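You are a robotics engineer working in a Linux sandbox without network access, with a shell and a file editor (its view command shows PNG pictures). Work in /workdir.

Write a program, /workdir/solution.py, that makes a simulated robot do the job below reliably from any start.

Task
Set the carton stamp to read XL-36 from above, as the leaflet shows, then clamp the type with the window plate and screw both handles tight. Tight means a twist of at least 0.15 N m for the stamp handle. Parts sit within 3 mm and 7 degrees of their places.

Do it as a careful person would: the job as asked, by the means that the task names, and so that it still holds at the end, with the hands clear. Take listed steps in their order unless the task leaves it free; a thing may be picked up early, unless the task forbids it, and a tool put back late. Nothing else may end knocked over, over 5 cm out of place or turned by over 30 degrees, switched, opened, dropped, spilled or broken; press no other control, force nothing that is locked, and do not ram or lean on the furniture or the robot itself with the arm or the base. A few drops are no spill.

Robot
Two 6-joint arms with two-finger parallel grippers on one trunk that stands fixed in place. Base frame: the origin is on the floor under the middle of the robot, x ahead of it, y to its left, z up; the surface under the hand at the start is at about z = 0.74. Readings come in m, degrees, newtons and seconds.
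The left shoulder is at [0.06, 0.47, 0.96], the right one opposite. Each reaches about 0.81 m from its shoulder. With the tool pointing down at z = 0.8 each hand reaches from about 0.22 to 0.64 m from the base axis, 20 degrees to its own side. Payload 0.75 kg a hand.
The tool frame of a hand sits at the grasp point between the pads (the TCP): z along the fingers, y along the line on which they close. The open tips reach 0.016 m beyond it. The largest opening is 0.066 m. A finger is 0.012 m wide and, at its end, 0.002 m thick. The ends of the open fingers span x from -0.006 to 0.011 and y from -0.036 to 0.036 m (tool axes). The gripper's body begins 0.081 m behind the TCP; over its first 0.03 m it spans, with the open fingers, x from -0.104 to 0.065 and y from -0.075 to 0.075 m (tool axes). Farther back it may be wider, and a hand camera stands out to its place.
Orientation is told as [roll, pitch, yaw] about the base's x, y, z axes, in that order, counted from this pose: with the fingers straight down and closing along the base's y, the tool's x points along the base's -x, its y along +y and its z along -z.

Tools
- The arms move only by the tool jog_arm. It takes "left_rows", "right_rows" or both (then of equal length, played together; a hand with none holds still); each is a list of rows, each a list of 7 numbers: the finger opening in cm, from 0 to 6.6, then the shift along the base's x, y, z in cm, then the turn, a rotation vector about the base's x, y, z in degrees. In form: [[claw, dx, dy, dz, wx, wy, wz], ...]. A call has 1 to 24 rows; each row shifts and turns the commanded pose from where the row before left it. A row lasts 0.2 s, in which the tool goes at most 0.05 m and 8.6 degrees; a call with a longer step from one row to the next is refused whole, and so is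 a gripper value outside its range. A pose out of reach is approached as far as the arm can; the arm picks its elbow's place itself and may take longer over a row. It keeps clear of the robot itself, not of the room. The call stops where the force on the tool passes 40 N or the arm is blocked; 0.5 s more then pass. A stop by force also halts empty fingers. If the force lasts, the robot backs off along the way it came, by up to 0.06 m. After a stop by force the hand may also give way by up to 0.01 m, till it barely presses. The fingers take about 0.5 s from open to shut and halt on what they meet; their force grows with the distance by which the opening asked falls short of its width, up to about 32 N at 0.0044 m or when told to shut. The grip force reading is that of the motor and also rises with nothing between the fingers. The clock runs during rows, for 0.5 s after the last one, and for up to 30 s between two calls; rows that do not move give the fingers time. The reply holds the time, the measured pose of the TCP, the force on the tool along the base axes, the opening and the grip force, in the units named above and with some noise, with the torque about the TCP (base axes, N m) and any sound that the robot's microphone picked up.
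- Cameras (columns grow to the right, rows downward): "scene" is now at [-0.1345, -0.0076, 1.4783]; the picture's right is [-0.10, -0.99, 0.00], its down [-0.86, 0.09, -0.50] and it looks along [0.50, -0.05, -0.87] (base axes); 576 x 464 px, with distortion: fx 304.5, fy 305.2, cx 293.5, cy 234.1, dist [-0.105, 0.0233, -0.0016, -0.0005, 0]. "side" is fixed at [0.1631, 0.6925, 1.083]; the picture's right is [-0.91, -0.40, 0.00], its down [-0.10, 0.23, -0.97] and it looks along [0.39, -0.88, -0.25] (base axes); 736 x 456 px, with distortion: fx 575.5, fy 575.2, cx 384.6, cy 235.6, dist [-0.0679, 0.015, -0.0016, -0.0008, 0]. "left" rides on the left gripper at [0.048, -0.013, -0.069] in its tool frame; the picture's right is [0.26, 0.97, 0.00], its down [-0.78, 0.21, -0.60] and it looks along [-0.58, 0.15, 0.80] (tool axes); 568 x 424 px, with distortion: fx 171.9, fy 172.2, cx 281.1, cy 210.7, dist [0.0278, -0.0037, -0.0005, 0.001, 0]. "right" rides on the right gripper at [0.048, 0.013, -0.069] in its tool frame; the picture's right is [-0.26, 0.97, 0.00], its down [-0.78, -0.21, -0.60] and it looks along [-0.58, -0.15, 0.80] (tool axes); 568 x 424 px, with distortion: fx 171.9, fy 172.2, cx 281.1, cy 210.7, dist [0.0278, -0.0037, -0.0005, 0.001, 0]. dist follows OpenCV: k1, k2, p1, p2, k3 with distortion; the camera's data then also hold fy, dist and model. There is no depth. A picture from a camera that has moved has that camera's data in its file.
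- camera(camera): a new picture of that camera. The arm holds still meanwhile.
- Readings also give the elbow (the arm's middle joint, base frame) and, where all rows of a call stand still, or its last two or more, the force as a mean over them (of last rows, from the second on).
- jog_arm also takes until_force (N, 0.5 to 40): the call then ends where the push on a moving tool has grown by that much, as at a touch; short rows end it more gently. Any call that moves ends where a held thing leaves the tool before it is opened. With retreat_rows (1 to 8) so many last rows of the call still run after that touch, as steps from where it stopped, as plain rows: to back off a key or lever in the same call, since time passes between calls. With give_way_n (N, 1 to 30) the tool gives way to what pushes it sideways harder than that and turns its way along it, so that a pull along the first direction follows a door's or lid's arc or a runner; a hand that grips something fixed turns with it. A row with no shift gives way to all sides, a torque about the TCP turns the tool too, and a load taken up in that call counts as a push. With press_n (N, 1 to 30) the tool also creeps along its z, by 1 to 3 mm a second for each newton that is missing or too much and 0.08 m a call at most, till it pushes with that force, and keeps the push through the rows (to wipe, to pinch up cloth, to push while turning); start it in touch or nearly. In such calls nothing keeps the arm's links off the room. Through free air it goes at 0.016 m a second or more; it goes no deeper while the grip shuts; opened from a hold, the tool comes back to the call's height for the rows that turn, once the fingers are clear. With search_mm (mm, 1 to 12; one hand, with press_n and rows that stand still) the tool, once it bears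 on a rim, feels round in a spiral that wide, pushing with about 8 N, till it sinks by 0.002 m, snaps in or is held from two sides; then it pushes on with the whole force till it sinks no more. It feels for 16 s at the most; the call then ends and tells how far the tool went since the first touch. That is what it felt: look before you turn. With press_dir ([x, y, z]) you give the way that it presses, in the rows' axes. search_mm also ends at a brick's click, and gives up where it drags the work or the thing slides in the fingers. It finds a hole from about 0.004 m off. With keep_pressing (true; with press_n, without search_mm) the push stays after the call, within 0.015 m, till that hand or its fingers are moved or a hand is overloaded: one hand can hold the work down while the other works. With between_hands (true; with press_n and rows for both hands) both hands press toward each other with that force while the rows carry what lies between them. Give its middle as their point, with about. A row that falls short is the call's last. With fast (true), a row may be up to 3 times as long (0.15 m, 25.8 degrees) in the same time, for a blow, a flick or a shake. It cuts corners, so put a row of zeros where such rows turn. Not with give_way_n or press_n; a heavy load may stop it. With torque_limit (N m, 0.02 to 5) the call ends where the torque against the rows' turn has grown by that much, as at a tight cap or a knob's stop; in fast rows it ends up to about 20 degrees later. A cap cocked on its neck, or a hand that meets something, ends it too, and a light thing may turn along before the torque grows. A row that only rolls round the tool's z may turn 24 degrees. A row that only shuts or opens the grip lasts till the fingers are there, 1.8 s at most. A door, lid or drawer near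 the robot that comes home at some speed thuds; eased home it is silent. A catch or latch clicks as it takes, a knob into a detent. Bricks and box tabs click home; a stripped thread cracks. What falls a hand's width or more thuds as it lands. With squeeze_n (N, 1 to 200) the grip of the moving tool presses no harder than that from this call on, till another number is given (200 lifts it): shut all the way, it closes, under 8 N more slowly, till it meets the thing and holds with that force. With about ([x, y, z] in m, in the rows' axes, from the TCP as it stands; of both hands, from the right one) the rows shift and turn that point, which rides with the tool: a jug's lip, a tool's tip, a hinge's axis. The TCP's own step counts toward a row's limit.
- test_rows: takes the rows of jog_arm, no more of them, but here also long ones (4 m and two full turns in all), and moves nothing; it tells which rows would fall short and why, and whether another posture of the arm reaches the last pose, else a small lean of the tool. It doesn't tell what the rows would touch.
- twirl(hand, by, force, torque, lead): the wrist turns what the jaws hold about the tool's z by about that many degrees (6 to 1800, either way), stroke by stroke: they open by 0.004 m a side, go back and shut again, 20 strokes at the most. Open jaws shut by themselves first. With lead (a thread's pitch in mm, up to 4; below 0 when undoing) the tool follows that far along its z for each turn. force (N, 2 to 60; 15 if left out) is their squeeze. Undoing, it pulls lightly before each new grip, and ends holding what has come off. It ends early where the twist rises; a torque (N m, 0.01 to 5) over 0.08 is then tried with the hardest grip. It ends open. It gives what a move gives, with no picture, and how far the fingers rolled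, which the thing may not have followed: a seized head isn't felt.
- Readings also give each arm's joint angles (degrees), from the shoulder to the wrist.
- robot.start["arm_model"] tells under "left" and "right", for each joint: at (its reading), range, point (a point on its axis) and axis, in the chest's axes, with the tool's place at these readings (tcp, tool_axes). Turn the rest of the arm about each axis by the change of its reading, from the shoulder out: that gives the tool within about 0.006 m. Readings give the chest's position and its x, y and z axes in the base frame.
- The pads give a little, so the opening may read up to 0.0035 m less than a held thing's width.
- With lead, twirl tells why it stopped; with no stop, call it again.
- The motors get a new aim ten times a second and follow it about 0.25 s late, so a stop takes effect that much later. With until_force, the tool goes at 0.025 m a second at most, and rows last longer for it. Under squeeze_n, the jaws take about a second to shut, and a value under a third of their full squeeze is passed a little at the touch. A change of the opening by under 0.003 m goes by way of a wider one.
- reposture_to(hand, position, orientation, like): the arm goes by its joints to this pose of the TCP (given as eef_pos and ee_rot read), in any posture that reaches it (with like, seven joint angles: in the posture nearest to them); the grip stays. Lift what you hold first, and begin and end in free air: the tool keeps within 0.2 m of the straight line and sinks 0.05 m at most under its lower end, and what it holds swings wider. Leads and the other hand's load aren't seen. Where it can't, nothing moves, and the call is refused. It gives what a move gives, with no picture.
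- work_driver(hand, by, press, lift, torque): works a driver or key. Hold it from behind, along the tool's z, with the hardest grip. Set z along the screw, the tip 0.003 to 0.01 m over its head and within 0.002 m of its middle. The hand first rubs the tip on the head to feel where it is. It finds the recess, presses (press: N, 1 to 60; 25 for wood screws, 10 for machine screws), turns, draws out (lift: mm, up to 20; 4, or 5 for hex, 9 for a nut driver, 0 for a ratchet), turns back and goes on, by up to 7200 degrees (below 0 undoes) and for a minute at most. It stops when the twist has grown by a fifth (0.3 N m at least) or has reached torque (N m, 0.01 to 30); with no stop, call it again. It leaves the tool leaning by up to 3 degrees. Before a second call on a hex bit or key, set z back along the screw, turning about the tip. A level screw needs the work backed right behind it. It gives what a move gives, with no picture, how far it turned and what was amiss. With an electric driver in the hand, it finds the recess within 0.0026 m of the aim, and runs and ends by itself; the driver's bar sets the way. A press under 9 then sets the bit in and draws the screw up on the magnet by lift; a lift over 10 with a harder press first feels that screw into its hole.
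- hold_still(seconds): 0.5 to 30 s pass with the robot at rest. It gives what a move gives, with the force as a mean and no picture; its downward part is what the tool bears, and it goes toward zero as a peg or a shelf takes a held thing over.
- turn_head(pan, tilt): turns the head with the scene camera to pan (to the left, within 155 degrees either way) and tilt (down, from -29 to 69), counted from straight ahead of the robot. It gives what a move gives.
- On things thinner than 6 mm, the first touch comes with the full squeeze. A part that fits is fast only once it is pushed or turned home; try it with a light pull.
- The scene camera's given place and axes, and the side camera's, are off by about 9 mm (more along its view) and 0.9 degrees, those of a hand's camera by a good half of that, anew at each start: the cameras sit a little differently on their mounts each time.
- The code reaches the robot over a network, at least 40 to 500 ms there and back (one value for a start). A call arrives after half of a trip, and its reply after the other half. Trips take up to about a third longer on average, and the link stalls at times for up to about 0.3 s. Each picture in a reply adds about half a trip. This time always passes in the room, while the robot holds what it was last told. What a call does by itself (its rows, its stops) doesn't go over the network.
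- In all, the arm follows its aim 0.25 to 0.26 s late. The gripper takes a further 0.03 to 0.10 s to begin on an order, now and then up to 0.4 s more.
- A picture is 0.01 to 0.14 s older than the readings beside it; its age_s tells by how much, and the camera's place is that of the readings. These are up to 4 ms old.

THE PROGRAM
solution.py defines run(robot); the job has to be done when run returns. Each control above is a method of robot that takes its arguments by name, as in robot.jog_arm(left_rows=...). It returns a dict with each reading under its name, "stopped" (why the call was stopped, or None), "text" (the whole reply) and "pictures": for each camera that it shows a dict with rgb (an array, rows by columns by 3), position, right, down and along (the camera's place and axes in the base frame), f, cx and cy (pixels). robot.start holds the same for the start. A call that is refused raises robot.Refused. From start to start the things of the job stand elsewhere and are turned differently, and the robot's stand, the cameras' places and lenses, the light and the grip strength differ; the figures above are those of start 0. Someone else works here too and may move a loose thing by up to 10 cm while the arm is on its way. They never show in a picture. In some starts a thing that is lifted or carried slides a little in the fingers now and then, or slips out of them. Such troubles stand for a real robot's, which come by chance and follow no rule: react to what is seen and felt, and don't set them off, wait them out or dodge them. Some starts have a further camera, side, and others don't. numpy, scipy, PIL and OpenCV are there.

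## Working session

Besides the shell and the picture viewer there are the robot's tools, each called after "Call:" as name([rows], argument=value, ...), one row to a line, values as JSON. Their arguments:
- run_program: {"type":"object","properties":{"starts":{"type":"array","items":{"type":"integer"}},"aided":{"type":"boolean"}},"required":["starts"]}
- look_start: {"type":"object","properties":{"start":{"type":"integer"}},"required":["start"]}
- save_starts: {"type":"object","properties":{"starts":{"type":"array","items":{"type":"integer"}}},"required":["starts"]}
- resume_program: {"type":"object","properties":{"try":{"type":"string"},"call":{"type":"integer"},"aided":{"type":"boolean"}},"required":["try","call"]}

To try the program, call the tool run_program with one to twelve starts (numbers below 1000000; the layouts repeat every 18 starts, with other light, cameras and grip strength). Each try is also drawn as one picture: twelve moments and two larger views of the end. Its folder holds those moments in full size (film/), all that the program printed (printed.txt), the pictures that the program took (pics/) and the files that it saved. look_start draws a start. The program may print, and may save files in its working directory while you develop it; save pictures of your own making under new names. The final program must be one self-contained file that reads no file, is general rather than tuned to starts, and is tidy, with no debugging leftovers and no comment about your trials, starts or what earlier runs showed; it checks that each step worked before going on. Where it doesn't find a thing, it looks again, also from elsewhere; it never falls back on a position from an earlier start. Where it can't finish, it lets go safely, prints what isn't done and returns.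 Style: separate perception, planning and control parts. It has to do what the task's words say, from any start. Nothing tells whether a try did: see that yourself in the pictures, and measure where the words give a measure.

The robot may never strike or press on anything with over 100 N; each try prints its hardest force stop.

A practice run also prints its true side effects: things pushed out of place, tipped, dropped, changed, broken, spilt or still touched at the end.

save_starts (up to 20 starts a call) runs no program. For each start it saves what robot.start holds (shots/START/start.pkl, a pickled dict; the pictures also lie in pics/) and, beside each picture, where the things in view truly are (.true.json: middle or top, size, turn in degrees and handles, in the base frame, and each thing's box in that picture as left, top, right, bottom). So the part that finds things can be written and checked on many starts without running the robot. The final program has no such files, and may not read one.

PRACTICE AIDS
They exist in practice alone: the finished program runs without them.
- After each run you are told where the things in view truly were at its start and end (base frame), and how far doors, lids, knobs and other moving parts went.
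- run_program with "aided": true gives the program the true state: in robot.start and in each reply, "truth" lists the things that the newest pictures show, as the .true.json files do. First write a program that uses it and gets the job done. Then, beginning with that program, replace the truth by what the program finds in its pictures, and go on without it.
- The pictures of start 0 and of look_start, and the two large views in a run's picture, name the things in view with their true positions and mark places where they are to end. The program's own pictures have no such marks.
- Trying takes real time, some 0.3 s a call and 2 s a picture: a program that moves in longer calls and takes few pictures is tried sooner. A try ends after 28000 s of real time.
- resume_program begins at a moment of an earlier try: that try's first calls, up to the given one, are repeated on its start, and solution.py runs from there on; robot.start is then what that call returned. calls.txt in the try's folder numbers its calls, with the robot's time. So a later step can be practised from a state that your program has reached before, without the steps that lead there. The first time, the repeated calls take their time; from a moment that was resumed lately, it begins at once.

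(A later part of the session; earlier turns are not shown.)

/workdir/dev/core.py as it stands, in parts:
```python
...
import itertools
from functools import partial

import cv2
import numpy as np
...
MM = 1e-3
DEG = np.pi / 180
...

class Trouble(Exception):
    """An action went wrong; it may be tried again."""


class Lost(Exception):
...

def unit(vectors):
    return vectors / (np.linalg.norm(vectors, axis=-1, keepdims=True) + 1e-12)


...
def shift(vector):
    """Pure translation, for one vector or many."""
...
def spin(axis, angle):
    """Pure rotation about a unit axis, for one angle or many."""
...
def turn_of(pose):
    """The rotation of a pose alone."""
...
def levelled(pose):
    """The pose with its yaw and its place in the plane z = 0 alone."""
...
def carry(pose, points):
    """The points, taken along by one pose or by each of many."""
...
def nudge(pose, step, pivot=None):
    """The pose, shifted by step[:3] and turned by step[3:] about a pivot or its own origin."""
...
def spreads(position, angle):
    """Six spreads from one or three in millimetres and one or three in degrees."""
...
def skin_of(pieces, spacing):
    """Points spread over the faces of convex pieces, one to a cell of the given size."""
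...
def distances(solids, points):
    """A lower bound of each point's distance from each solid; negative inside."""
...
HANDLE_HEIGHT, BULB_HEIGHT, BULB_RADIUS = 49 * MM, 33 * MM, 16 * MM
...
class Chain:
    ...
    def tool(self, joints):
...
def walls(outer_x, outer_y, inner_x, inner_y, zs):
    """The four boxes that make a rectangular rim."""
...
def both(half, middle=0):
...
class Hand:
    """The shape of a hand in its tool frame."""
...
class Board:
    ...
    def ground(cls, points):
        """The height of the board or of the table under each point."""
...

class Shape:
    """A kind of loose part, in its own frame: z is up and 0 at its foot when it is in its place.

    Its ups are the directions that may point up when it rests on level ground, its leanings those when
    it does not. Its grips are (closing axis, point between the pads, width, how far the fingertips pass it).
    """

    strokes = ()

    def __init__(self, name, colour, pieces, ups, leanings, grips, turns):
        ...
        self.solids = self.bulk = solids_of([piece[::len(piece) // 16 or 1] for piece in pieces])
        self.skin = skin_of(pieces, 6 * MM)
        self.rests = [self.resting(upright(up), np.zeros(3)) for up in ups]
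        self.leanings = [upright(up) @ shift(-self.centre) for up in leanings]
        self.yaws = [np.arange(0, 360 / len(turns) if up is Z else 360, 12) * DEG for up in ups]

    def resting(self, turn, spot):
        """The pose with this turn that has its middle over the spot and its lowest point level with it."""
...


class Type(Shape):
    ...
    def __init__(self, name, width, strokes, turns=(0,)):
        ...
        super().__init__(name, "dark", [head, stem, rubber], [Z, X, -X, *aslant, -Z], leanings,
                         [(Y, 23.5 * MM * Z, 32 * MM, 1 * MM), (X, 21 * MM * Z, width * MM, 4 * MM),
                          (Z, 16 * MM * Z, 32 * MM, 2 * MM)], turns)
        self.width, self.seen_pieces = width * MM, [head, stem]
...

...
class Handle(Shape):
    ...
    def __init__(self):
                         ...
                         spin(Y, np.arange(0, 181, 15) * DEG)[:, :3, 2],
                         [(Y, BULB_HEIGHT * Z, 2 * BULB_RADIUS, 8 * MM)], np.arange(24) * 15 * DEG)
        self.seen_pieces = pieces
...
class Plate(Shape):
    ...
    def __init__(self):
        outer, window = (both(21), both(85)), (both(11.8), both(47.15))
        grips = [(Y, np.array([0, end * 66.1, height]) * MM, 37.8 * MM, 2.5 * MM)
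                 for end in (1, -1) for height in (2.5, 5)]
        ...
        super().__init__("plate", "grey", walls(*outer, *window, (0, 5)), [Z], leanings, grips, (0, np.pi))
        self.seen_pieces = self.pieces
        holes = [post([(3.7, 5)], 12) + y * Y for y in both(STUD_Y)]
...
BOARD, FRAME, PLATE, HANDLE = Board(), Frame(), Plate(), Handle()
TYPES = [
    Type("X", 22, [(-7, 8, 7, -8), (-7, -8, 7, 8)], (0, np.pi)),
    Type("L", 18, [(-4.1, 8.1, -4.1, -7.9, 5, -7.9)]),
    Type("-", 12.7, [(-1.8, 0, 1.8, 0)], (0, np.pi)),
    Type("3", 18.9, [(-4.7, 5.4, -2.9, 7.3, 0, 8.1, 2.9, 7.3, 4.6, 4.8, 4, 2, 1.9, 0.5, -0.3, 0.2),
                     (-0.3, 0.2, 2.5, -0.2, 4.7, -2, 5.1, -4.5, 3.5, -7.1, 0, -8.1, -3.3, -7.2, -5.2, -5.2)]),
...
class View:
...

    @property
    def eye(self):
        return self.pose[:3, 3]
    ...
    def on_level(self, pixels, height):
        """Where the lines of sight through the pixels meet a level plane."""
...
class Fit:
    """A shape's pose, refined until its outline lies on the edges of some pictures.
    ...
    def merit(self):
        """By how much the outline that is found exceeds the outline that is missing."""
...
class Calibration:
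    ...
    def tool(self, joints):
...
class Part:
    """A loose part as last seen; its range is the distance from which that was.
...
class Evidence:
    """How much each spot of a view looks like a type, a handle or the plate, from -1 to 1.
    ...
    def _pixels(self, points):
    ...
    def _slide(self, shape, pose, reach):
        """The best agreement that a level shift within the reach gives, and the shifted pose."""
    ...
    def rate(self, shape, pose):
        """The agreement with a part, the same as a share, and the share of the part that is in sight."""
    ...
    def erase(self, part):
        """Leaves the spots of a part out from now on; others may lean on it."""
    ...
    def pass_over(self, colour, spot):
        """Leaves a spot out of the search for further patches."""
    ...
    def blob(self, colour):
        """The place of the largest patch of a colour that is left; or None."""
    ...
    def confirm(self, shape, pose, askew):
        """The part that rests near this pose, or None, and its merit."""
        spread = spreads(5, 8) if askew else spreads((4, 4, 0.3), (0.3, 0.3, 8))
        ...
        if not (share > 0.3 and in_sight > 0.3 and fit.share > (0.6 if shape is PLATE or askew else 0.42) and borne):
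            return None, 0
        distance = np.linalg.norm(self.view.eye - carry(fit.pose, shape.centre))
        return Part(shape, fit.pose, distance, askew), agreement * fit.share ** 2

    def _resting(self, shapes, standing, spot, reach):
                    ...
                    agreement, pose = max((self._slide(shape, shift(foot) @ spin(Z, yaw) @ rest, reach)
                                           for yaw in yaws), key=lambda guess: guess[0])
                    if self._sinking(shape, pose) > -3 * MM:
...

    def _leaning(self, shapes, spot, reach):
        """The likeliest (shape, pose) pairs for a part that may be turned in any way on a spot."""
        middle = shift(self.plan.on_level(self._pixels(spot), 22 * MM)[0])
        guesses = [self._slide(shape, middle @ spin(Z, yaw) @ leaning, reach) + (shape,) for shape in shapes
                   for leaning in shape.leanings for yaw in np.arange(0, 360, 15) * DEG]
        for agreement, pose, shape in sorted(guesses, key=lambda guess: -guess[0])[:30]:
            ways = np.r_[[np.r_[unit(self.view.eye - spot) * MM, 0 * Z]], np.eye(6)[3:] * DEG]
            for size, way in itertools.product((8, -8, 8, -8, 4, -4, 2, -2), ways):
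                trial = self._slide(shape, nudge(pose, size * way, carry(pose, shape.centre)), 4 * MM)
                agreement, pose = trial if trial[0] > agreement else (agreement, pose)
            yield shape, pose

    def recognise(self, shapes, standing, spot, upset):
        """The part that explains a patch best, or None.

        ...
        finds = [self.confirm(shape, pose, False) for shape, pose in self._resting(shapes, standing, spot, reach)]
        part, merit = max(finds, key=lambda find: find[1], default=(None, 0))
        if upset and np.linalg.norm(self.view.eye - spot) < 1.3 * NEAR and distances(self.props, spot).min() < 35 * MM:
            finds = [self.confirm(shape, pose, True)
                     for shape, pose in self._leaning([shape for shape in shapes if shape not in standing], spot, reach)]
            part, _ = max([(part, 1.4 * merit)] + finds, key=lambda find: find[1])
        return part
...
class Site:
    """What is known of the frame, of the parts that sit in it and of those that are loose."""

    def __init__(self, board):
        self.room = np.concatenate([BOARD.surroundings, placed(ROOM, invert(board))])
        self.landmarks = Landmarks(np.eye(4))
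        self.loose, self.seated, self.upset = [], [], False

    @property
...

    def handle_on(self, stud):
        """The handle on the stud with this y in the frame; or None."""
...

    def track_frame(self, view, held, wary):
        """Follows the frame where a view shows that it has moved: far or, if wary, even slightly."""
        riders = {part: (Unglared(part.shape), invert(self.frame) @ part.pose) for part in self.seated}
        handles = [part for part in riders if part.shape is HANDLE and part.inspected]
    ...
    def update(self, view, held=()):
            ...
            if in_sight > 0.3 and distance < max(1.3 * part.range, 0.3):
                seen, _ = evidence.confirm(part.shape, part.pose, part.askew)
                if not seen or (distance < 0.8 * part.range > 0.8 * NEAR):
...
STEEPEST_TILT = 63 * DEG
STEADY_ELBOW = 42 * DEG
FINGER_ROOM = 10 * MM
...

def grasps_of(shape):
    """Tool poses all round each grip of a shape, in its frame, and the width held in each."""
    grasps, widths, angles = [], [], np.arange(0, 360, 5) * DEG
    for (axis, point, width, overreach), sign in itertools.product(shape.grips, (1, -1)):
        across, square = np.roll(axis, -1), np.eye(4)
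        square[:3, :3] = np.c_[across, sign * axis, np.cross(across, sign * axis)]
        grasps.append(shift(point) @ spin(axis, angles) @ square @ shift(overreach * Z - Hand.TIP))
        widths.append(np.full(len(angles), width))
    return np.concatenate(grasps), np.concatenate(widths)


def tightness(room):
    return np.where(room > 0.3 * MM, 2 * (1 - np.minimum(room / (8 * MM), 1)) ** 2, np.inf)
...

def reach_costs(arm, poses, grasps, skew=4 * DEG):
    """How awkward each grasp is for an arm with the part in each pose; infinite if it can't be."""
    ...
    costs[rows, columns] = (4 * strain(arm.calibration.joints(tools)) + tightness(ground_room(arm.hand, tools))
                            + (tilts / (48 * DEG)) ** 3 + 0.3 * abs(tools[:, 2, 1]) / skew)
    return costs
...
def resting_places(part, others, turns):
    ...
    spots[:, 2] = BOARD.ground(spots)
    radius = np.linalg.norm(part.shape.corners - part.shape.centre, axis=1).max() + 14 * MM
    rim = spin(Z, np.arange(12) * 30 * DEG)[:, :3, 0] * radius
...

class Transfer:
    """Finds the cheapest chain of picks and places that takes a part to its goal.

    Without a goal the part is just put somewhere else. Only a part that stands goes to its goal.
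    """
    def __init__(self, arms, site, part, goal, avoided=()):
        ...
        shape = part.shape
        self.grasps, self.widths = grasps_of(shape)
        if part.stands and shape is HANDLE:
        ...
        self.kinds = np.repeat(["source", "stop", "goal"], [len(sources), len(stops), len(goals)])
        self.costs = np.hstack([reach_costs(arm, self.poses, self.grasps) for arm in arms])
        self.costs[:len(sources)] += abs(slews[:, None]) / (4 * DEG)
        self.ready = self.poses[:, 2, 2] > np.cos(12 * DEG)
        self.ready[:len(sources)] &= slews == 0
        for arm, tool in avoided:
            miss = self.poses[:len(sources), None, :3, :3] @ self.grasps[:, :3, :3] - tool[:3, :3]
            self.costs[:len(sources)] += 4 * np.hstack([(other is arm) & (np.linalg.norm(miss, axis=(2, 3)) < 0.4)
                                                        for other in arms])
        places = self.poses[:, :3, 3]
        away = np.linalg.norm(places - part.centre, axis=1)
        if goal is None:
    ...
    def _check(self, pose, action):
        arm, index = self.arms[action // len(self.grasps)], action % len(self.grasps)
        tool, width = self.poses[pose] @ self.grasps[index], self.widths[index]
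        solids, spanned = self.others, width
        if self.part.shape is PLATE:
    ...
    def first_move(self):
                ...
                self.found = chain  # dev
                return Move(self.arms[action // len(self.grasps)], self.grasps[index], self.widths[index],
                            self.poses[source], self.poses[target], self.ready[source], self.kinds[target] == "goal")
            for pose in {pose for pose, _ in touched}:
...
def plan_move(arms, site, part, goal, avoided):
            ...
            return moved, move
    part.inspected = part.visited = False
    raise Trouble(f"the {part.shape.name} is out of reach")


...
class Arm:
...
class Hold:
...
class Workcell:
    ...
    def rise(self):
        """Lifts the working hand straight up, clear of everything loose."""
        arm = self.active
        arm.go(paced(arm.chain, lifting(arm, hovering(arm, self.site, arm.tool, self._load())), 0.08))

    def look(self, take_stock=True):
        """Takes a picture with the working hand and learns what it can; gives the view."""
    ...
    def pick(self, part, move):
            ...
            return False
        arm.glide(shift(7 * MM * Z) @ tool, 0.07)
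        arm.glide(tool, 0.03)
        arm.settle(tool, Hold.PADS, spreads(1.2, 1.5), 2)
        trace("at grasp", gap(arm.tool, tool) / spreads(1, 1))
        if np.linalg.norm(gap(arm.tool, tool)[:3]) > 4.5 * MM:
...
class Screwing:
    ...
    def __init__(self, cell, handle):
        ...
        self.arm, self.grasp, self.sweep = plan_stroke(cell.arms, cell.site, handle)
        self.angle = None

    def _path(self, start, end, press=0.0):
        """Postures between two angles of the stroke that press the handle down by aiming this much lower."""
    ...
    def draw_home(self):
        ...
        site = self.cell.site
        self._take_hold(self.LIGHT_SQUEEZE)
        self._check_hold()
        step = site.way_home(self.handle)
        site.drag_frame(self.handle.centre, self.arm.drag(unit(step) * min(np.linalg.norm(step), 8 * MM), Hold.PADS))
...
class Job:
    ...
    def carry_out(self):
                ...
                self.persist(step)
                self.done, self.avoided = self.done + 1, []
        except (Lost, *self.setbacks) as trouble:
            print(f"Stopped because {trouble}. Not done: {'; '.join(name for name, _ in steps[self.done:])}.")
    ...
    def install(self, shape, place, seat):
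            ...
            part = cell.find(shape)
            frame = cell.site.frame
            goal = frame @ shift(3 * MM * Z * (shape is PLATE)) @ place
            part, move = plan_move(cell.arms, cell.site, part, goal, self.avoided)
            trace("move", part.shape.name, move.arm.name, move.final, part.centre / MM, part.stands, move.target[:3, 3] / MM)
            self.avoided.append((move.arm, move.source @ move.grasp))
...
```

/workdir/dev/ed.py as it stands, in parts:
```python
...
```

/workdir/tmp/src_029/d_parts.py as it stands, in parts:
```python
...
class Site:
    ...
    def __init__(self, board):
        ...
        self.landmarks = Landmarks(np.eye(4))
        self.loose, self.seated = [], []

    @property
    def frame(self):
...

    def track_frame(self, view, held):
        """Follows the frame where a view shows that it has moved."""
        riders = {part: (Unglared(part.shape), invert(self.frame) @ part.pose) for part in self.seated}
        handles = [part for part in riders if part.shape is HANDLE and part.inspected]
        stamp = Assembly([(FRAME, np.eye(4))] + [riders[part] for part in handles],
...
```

View /workdir/tmp/a.png

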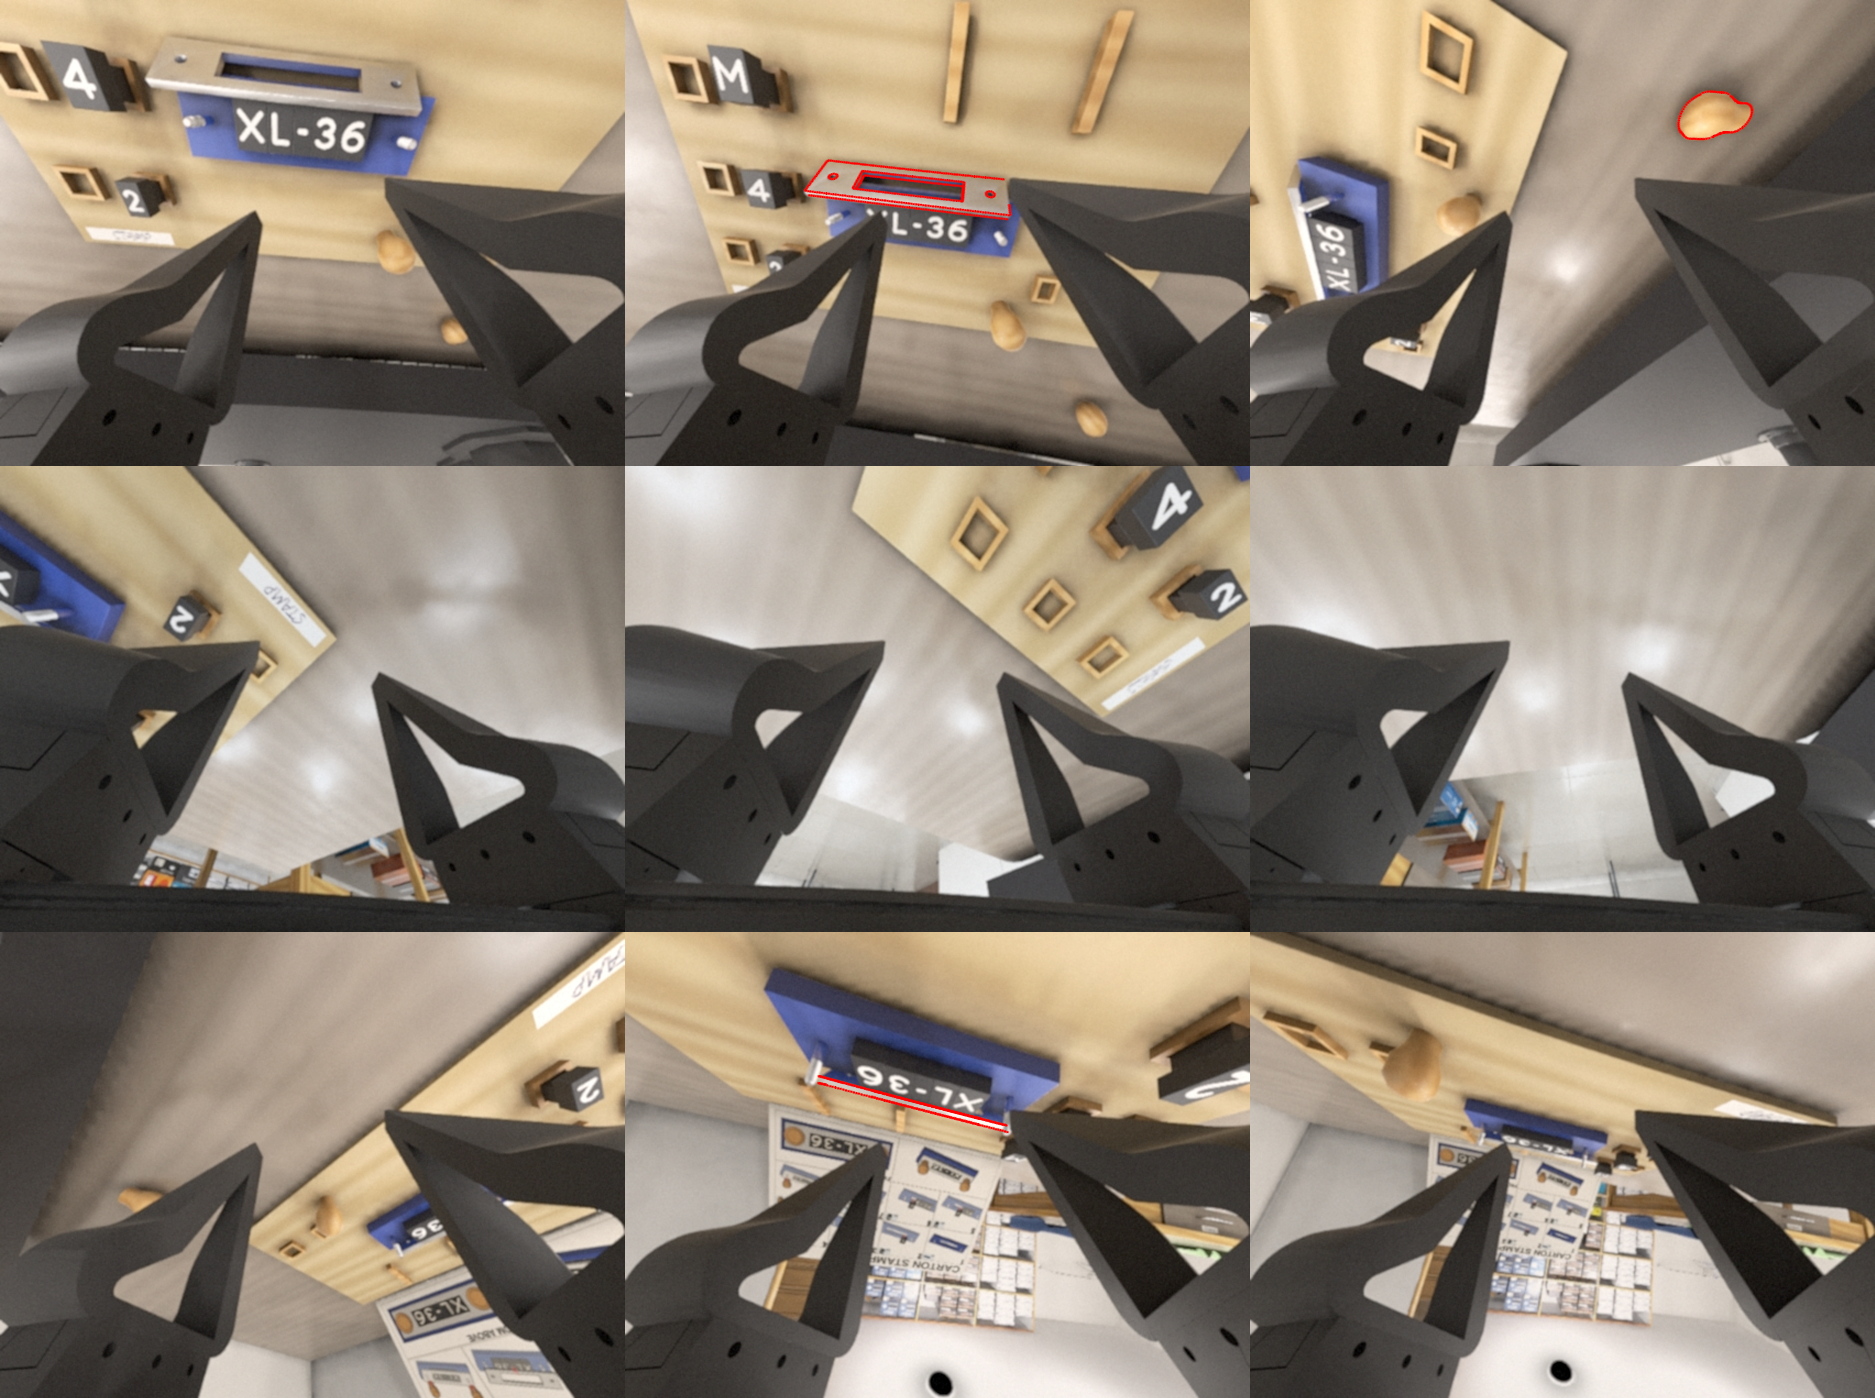

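```bash
cd /workdir && cat > tmp/k3.py <<'EOF'
import sys,glob; sys.path.insert(0,'/workdir/dev'); sys.path.insert(0,'/workdir/tmp')
from dbg import *
from k1 import site_of
np.set_printoptions(precision=1)
r=sys.argv[1]; sh=SH[sys.argv[2]]; st,V=views(r+'/'); y0=[t for t in st['truth'] if t['name']=='stamp board'][0]['centre'][1]; O=np.array([.52,y0,.751])
v=V[int(sys.argv[3])]; s=site_of(v,O); e=Evidence(v,s.landmarks,s.seated)
for p in s.loose: e.erase(p)
for k in range(int(sys.argv[4])):
    spot=e.blob(sh.colour)
    if spot is None: break
    print('spot',spot/MM,'prop',distances(e.props,spot).min()/MM); out=[]
    for shape,pose in e._leaning([sh],spot,80*MM if sh is PLATE else 16*MM):
        f=Fit(shape,pose,[v],spreads(5,8),(4,3,2,1.5),e.screens,carry(pose,shape.centre)); a=e.rate(shape,f.pose); P=carry(f.pose,shape.skin)
        out.append((a[0]*f.share**2,carry(pose,shape.centre)/MM,'tilt %.0f'%np.degrees(np.arccos(pose[2,2])),carry(f.pose,shape.centre)/MM,'tilt %.0f'%np.degrees(np.arccos(f.pose[2,2])),'fit %.2f col %.2f sight %.2f prop %.1f ground %.1f'%(f.share,a[1],a[2],distances(e.props,P).min()/MM,(P[:,2]-BOARD.ground(P)).min()/MM)))
    for o in sorted(out,key=lambda o:-o[0])[:6]: print('  %.0f'%o[0],*o[1:])
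    e.pass_over(sh.colour,spot)
EOF
python tmp/k3.py 029_start205 plate 43 3
```

```text
spot [ 28.2 -54.7  12. ] prop 0.9215413003887847
  634 [22.   9.7 14.4] tilt 81 [21.5 10.2  3.9] tilt 80 fit 0.78 col 0.94 sight 0.71 prop -8.9 ground -26.5
  560 [20.2  1.5 22. ] tilt 84 [19.4  9.9 11.4] tilt 81 fit 0.69 col 0.79 sight 0.70 prop -8.7 ground -21.1
  524 [20.2  9.3 14.4] tilt 84 [20.2 13.2 10.7] tilt 84 fit 0.66 col 0.86 sight 0.73 prop -8.6 ground -16.3
  515 [19.9  6.3 14.4] tilt 82 [19.2 11.  10. ] tilt 81 fit 0.66 col 0.79 sight 0.68 prop -8.9 ground -21.6
  510 [22.5 11.1 12.4] tilt 79 [24.   9.6  5.9] tilt 74 fit 0.72 col 0.55 sight 0.79 prop -8.8 ground -25.8
  502 [21.3 13.4 22. ] tilt 78 [23.8 15.4  8.1] tilt 74 fit 0.72 col 0.55 sight 0.79 prop -6.6 ground -20.8
spot [-118.7  193.4   12. ] prop 38.71547722252015
  164 [-107.5  120.4   29. ] tilt 41 [-105.6  121.7   30.2] tilt 42 fit 0.45 col 0.48 sight 0.57 prop 8.7 ground 5.4
  158 [-123.2  137.     9.2] tilt 37 [-122.9  136.8    8.8] tilt 38 fit 0.42 col 0.55 sight 0.57 prop 22.4 ground -9.1
  156 [-119.1  124.9   13.9] tilt 39 [-117.9  125.    13.4] tilt 42 fit 0.43 col 0.53 sight 0.58 prop 18.2 ground -6.3
  156 [-123.6  124.     9.2] tilt 40 [-121.   125.6    9.3] tilt 42 fit 0.42 col 0.55 sight 0.58 prop 19.3 ground -12.8
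  148 [-119.4  124.9   13.9] tilt 40 [-117.6  125.2   13.7] tilt 42 fit 0.42 col 0.53 sight 0.58 prop 17.9 ground -6.2
  145 [-120.3  122.1   13.9] tilt 40 [-118.6  121.5   12.4] tilt 42 fit 0.42 col 0.48 sight 0.60 prop 14.9 ground -12.6
spot [-118.7  155.    12. ] prop 37.71547722252015
  166 [-123.4  123.4    8. ] tilt 40 [-121.6  124.6    8.5] tilt 42 fit 0.44 col 0.50 sight 0.60 prop 17.5 ground -14.3
  149 [-123.3  123.2    8. ] tilt 40 [-121.3  124.9    8.7] tilt 42 fit 0.42 col 0.51 sight 0.60 prop 17.9 ground -14.7
  146 [-121.4  126.2    9.3] tilt 39 [-121.4  127.9   10.5] tilt 38 fit 0.41 col 0.52 sight 0.55 prop 22.1 ground -5.2
  145 [-120.9  121.    13.1] tilt 39 [-118.9  120.7   12. ] tilt 43 fit 0.42 col 0.46 sight 0.61 prop 14.1 ground -14.8
  145 [-124.   139.4    8. ] tilt 37 [-124.5  138.6    7.1] tilt 37 fit 0.41 col 0.58 sight 0.56 prop 22.2 ground -11.2
  140 [-120.   124.8   13.1] tilt 40 [-118.3  125.3   13.2] tilt 41 fit 0.40 col 0.54 sight 0.57 prop 18.8 ground -5.5
```

```bash
cd /workdir && cat > tmp/e.py <<'EOF'
import sys; sys.path.insert(0,'/workdir/dev')
from ed import edit
edit('d_parts',(("    def _leaning(self","    def recognise"),'''    def _leaning(self, shapes, spot, reach):
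        """The likeliest (shape, pose) pairs for a part that may be turned in any way on a spot."""
        middle = shift(self.plan.on_level(self._pixels(spot), 22 * MM)[0])
        guesses = [max((self._slide(shape, middle @ spin(Z, yaw) @ leaning, reach) + (shape,) for yaw in yaws),
                       key=first)
                   for shape in shapes for leaning in shape.leanings for yaws in np.arange(24).reshape(2, 12) * 15 * DEG]
        ways = np.vstack([np.r_[2 * MM * unit(self.view.eye - spot), 0 * Z], np.eye(6)[3:] * DEG])
        for agreement, pose, shape in sorted(guesses, key=first)[-40:]:
            for size, way in itertools.product((5, -5, 2.5, -2.5), ways):
                trial = self._slide(shape, nudge(pose, size * way, carry(pose, shape.centre)), 4 * MM)
                agreement, pose = max((agreement, pose), trial, key=first)
            yield shape, pose

'''),
("                                           for yaw in yaws), key=lambda guess: guess[0])","                                           for yaw in yaws), key=first)"),
("            return None, 0\n","            return 0, None\n"),
("        return Part(shape, fit.pose, distance, askew), agreement * fit.share ** 2","        return agreement * fit.share ** 2, Part(shape, fit.pose, distance, askew)"),
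('"""The part that rests near this pose, or None, and its merit."""','"""The merit of a part that rests near this pose, and the part; 0 and None if it is not there."""'),
("        part, merit = max(finds, key=lambda find: find[1], default=(None, 0))","        merit, part = max(finds, key=first, default=(0, None))"),
("            part, _ = max([(part, 1.4 * merit)] + finds, key=lambda find: find[1])","            _, part = max([(1.4 * merit, part)] + finds, key=first)"),
("                seen, _ = evidence","                _, seen = evidence"))
edit('a_base',("from functools import partial\n","from functools import partial\nfrom operator import itemgetter\n"),
("def unit(vectors):","first = itemgetter(0)\n\n\ndef unit(vectors):"))
EOF
python tmp/e.py; grep -n "first\b" src/*.py | grep -v "key=first" | grep -v '"""' | cut -c1-140
```

```text
src/a_base.py:34:first = itemgetter(0)
src/b_models.py:268:        first, *others = [shape.outline(carry(invert(pose), eye)).carried(pose) for shape, pose in self.members]
src/b_models.py:269:        return sum(others, first)
src/c_vision.py:114:    It is held to the likeliest pose, or else to its first one, by the spreads at the pivot.
src/e_motion.py:113:        first, last = raised(start, height), raised(end, height)
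src/e_motion.py:114:        shares = np.linspace(0, 1, 6 + int(8 * effort(first, last)))[:, None]
src/e_motion.py:116:        across = raised(first + shares * (last - first) + bow, height)
src/e_motion.py:119:            return np.vstack([straight(arm, arm.tool, arm.calibration.tool(first)), across,
src/f_planner.py:216:            first = 0
src/f_planner.py:219:                    first = last + 1
src/f_planner.py:221:                    strokes.append((min(last - first, 50) * (2 - grasp[2, 2]) - costs[first:last + 1].mean(),
src/f_planner.py:222:                                    arm, turns[first:last + 1] @ grasp))
src/f_planner.py:223:                    first = last + 1
src/g_control.py:70:        for first in range(0, len(rows), self.ROWS_PER_CALL):
src/g_control.py:72:                **{f"{self.name}_rows": rows[first:first + self.ROWS_PER_CALL]}, **options))
```

```bash
cd /workdir && sed -i 's/key=first/key=SCORE/g' src/*.py && cat > tmp/e.py <<'EOF'
import sys; sys.path.insert(0,'/workdir/dev')
from ed import edit
edit('a_base',("first = itemgetter(0)\n\n\ndef unit","def unit"),("\n\n\nclass Trouble","\nSCORE = itemgetter(0)\n\n\nclass Trouble"))
edit('b_models',
(("    Its ups are the directions","    strokes = ()"),'''    Its ups are the directions that may point up when it rests on level ground, its leanings those
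    when it does not. Its berth is the oval of free ground that it needs to be set down.
    """

'''),
("class Shape:\n",'''class Grip(NamedTuple):
    """A closing axis, the point between the pads and how far the fingertips pass that point."""

    axis: np.ndarray
    point: np.ndarray
    width: float
    overreach: float
    weakness: float = 0.0


class Shape:
'''),
("        self.skin = skin_of(pieces, 6 * MM)\n","        self.skin = skin_of(pieces, 6 * MM)\n        self.berth = np.linalg.norm(self.corners - self.centre, axis=1).max() + 14 * MM\n"),
('''[(Y, 23.5 * MM * Z, 32 * MM, 1 * MM), (X, 21 * MM * Z, width * MM, 4 * MM),
                          (Z, 16 * MM * Z, 32 * MM, 2 * MM)]''','''[Grip(Y, 23.5 * MM * Z, 32 * MM, 1 * MM), Grip(X, 21 * MM * Z, width * MM, 4 * MM),
                          Grip(Z, 16 * MM * Z, 32 * MM, 2 * MM)]'''),
("[(Y, BULB_HEIGHT * Z,","[Grip(Y, BULB_HEIGHT * Z,"),
(("        grips = [(Y, np.array([0, end","        self.seen_pieces = self.pieces"),'''        grips = [Grip(Y, np.array([x, y, z]) * MM, 37.8 * MM, 2.5 * MM, weakness) for y in both(66.1)
                 for x, z, weakness in ((0, 2.5, 0), (0, 5, 0.5), (0, 6, 3), (-5, 6, 3), (5, 6, 3))]
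        grips += [Grip(X, np.array([0, y, z]) * MM, 42 * MM, 2.5 * MM, weakness)
                  for y, z, weakness in ((0, 2.5, 0), (-55, 2.5, 1), (55, 2.5, 1), (0, 6, 3), (-55, 6, 4), (55, 6, 4))]
        grips += [Grip(Z, np.array([x, y, 2.5]) * MM, 5 * MM, 2 * MM, 3) for x in both(15) for y in both(57) + both(78)]
        leanings = [(np.sin(roll), pitch, np.cos(roll)) for roll in np.arange(0, 85, 14) * DEG for pitch in (-0.2, 0, 0.2)]
        super().__init__("plate", "grey", walls(*outer, *window, (0, 5)), [Z], leanings, grips, (0, np.pi))
        self.berth = np.array([50, 110, 0]) * MM
'''))
edit('a_base',("from operator import itemgetter\n","from operator import itemgetter\nfrom typing import NamedTuple\n"))
edit('d_parts',("distances(self.props, spot).min() < 35 * MM","distances(self.props, spot).min() < reach + 20 * MM"),
('''    """What is known of the frame, of the parts that sit in it and of those that are loose."""
''','''    """What is known of the frame, of the parts that sit in it and of those that are loose.

    After a mishap it is upset: parts may lie askew and the frame may have been nudged. The frame also
    wanders under the strokes that turn the handles.
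    """
'''),
("        self.loose, self.seated, self.upset = [], [], False\n","        self.loose, self.seated = [], []\n        self.upset = self.wanders = False\n"),
('''    def track_frame(self, view, held, wary):
        """Follows the frame where a view shows that it has moved: far or, if wary, even slightly."""
''','''    def track_frame(self, view, held):
        """Follows the frame where a view shows that it has moved; slight moves count if there is cause."""
        wary = self.upset or self.wanders
'''),
('''    @property
    def stands(self):''','''    def lies_at(self, pose, slack):
        """Whether it is within the slack of a pose, or of one that looks the same."""
        misses = carry(pose @ spin(Z, self.shape.turns), self.shape.corners) - carry(self.pose, self.shape.corners)
        return np.linalg.norm(misses, axis=-1).max(1).min() < slack

    @property
    def stands(self):'''))
edit('f_planner',
(("def grasps_of","def tightness"),'''def grasps_of(shape):
    """Tool poses all round each grip of a shape, in its frame, and the grip that each belongs to."""
    grasps, grips, angles = [], [], np.arange(0, 360, 5) * DEG
    for grip, sign in itertools.product(shape.grips, (1, -1)):
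        across, square = np.roll(grip.axis, -1), np.eye(4)
        square[:3, :3] = np.c_[across, sign * grip.axis, np.cross(across, sign * grip.axis)]
        grasps.append(shift(grip.point) @ spin(grip.axis, angles) @ square @ shift(grip.overreach * Z - Hand.TIP))
        grips += [grip] * len(angles)
    return np.concatenate(grasps), grips


'''),
("def reach_costs(arm, poses, grasps, skew=4 * DEG):","def reach_costs(arm, poses, grasps, skew=SLIGHT_SKEW):"),
("STEADY_ELBOW = 42","SLIGHT_SKEW, STEEPEST_SKEW = 4 * DEG, 52 * DEG\nSTEADY_ELBOW = 42"),
("0.3 * abs(tools[:, 2, 1]) / skew)","4.3 * abs(tools[:, 2, 1]))"),
(("    radius = np.linalg.norm(part.shape.corners","class Transfer"),'''    rim = spin(Z, np.arange(12) * 30 * DEG)[:, :3, 0] * part.shape.berth
    berth = np.vstack([0 * Z, rim / 3, rim / 1.5, rim]) + 5 * MM * Z
    poses = np.array([spin(Z, yaw) @ part.shape.resting(turn, 0 * Z)
                      for turn in turns for yaw in np.arange(0, 360, 15) * DEG])
    berths, places = np.array([carry(turn_of(levelled(pose)), berth) for pose in poses]), []
    for spot in spots:
        points = spot + berths
        room = distances(nearby(others, points.reshape(-1, 3), 4 * MM), points).min((1, 2), initial=np.inf)
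        places.append(shift(spot) @ poses[(BOARD.ground(points) == spot[2]).all(1) & (room > 4 * MM)])
    return np.concatenate(places)


'''),
("    Without a goal the part is just put somewhere else. Only a part that stands goes to its goal.","    Without a goal the part is just put somewhere else. A type or a handle goes to its goal only from standing."),
("self.grasps, self.widths = grasps_of(shape)","self.grasps, self.grips = grasps_of(shape)"),
('''        self.costs = np.hstack([reach_costs(arm, self.poses, self.grasps) for arm in arms])
        self.costs[:len(sources)] += abs(slews[:, None]) / (4 * DEG)
        self.ready = self.poses[:, 2, 2] > np.cos(12 * DEG)
        self.ready[:len(sources)] &= slews == 0
''','''        self.ready = self.poses[:, 2, 2] > np.cos(12 * DEG)
        self.ready[:len(sources)] = (part.stands or shape is PLATE) & (slews == 0)
        loose = part.askew & ((self.kinds == "source") | ~self.ready)
        skews = np.where(loose, STEEPEST_SKEW, SLIGHT_SKEW)[:, None]
        self.costs = np.hstack([reach_costs(arm, self.poses, self.grasps, skews) for arm in arms])
        self.costs += np.tile([grip.weakness for grip in self.grips], len(arms))
        self.costs[:len(sources)] += abs(slews[:, None]) / (4 * DEG)
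'''),
("self.grasps[index], self.widths[index]\n","self.grasps[index], self.grips[index].width\n"),
("self.grasps[index], self.widths[index],\n","self.grasps[index], self.grips[index].width,\n"))
edit('h_workcell',
("                part.inspected = part.visited = False\n        raise Lost","                part.inspected = part.visited = False\n            self.site.upset = True\n        raise Lost"),
('''        arm.glide(shift(7 * MM * Z) @ tool, 0.07)
        arm.glide(tool, 0.03)
        arm.settle(tool, Hold.PADS, spreads(1.2, 1.5), 2)
''','''        upward = unit(Z - tool[2, 1] * tool[:3, 1])
        arm.glide(shift((15 if part.askew else 7) * MM * upward) @ tool, 0.07)
        arm.glide(tool, 0.03)
        arm.settle(tool, Hold.PADS, spreads(1.2, 1.5), 2)
'''),
("        self.angle = None\n\n    def _path","        self.angle, cell.site.wanders = None, True\n\n    def _path"),
('''        self._take_hold(self.LIGHT_SQUEEZE)
        self._check_hold()
        step''','''        self._take_hold(Arm.FULL_SQUEEZE)
        self._check_hold()
        step'''),
('''        arm = self.active
        if self.hold and self.hold.firm:''','''        arm = self.active
        if self.site:
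            self.site.upset = True
        if self.hold and self.hold.firm:'''))
edit('i_job',
("                self.done, self.avoided = self.done + 1, []\n","                self.done, self.avoided, self.cell.site.upset = self.done + 1, [], False\n"),
('''            frame = cell.site.frame
            goal''','''            frame = cell.site.frame
            if shape not in TYPES and part.lies_at(frame @ place, 3 * MM):
                return cell.site.seat(part)
            goal'''))
edit('d_parts',('''    def handle_on(self''','''    def seat(self, part):
        """Counts a loose part as one that sits in the stamp."""
        self.loose.remove(part)
        self.seated.append(part)

    def handle_on(self'''))
EOF
python tmp/e.py && python build.py && python tmp/k1.py 029_start205 43 45 54 && cat > tmp/k4.py <<'EOF'
import sys,glob; sys.path.insert(0,'/workdir/dev')
from dbg import *
np.set_printoptions(precision=1)
job=state('029_start205',198); cell=job.cell; site=cell.site; cell.hold=None; site.upset=site.wanders=False
for p in site.loose+site.seated: p.askew=False
def plate(c,roll,pitch=0,yaw=0): return shift(np.array(c)*MM)@spin(Z,yaw*DEG)@spin(X,pitch*DEG)@spin(Y,roll*DEG)@shift(-PLATE.centre)
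for name,pose,askew in [('rests',plate((120,-70,12.5),0),0),('205',plate((30,11,18),52),1),('40',plate((33,-15,15.4),40),1),('27',plate((44,-25,11.8),27),1),('flat',plate((55,-30,2.5),0),0),('flat yaw',plate((57,-30,2.5),0,0,4),0),
    ('on rest',plate((74,-40,8),-15),1),('one rest',plate((105,-25,10),0,5),1),('studs',plate((4,-3,51.5),0),1),('stud in window',plate((3,-25,42),0,5),1),('near side',plate((-30,-5,18),-52),1),('table',plate((-200,0,-8.5),0),0),('steep',plate((33,0,20.5),70),1)]:
    part=Part(PLATE,pose,.1,bool(askew)); site.loose.append(part); t=time.time()
    T=Transfer(cell.arms,site,part,shift(35*MM*Z)); m=T.first_move(); site.loose.remove(part)
    if not m: print(name,'NONE %.1fs'%(time.time()-t),len(T.poses)); continue
    print(name,'%.1fs'%(time.time()-t),len(T.poses),end=' ')
    for s,a,g in T.found:
        gr=T.grips[a%len(T.grasps)]; tool=T.poses[s]@T.grasps[a%len(T.grasps)]
        print('|','lr'[a//len(T.grasps)],'xyz'[gr.axis.argmax()],gr.point/MM,'z',tool[:3,2],'cost %.1f %.1f'%(T.costs[s,a],T.costs[g,a]),'->',T.kinds[g],T.poses[g][:2,3]/MM,end=' ')
    print()
EOF
python tmp/k4.py
```

```text
45 5s plate True [30.2 11.5 18.8] tilt 54 | window plate [30. 11. 18.] 52
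54 16s plate True [37.   6.4 24.5] tilt 29 | window plate [30. 11. 18.] 52
rests 0.8s 209 | r y [  0.  -66.1   5. ] z [ 0.3  0.  -1. ] cost 0.9 1.5 -> goal [0. 0.] 
205 1.5s 415 | r y [  5.  -66.1   6. ] z [ 0.1  0.  -1. ] cost 6.4 6.8 -> goal [0. 0.] 
40 1.7s 415 | r y [  0.  -66.1   5. ] z [ 0.1  0.  -1. ] cost 1.9 3.7 -> goal [0. 0.] 
27 1.2s 415 | r y [  0.  -66.1   5. ] z [ 0.1  0.  -1. ] cost 1.3 2.3 -> goal [0. 0.] 
flat 0.7s 209 | r y [  0.  -66.1   5. ] z [ 0.1  0.  -1. ] cost 1.6 1.1 -> goal [0. 0.] 
flat yaw 0.7s 209 | r y [  0.  -66.1   5. ] z [ 0.1  0.  -1. ] cost 1.6 1.1 -> goal [0. 0.] 
on rest 1.4s 415 | r y [  0.  -66.1   5. ] z [ 0.3  0.  -1. ] cost 0.8 1.0 -> goal [0. 0.] 
one rest NONE 1.0s 415
studs 1.3s 415 | r x [0.  0.  2.5] z [ 0.   0.3 -1. ] cost 0.3 1.0 -> goal [0. 0.] 
stud in window 1.1s 415 | r x [0.  0.  2.5] z [ 0.   0.3 -0.9] cost 0.4 1.0 -> goal [0. 0.] 
near side 1.4s 415 | r y [ 0.  66.1  5. ] z [ 0.7  0.  -0.7] cost 1.9 1.3 -> goal [0. 0.] 
table 1.1s 209 | r y [  0.  -66.1   5. ] z [ 0.  0. -1.] cost 1.4 1.0 -> goal [0. 0.] 
steep 73.1s 415 | l z [-15.   78.    2.5] z [ 0.3 -0.3 -0.9] cost 5.7 5.0 -> stop [-224.   -58.8] | r y [  0.  -66.1   5. ] z [-0.7  0.4 -0.6] cost 2.0 2.2 -> stop [-222.  -15.] | r y [  0.  -66.1   5. ] z [ 0.  0. -1.] cost 1.4 1.0 -> goal [0. 0.] 
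```

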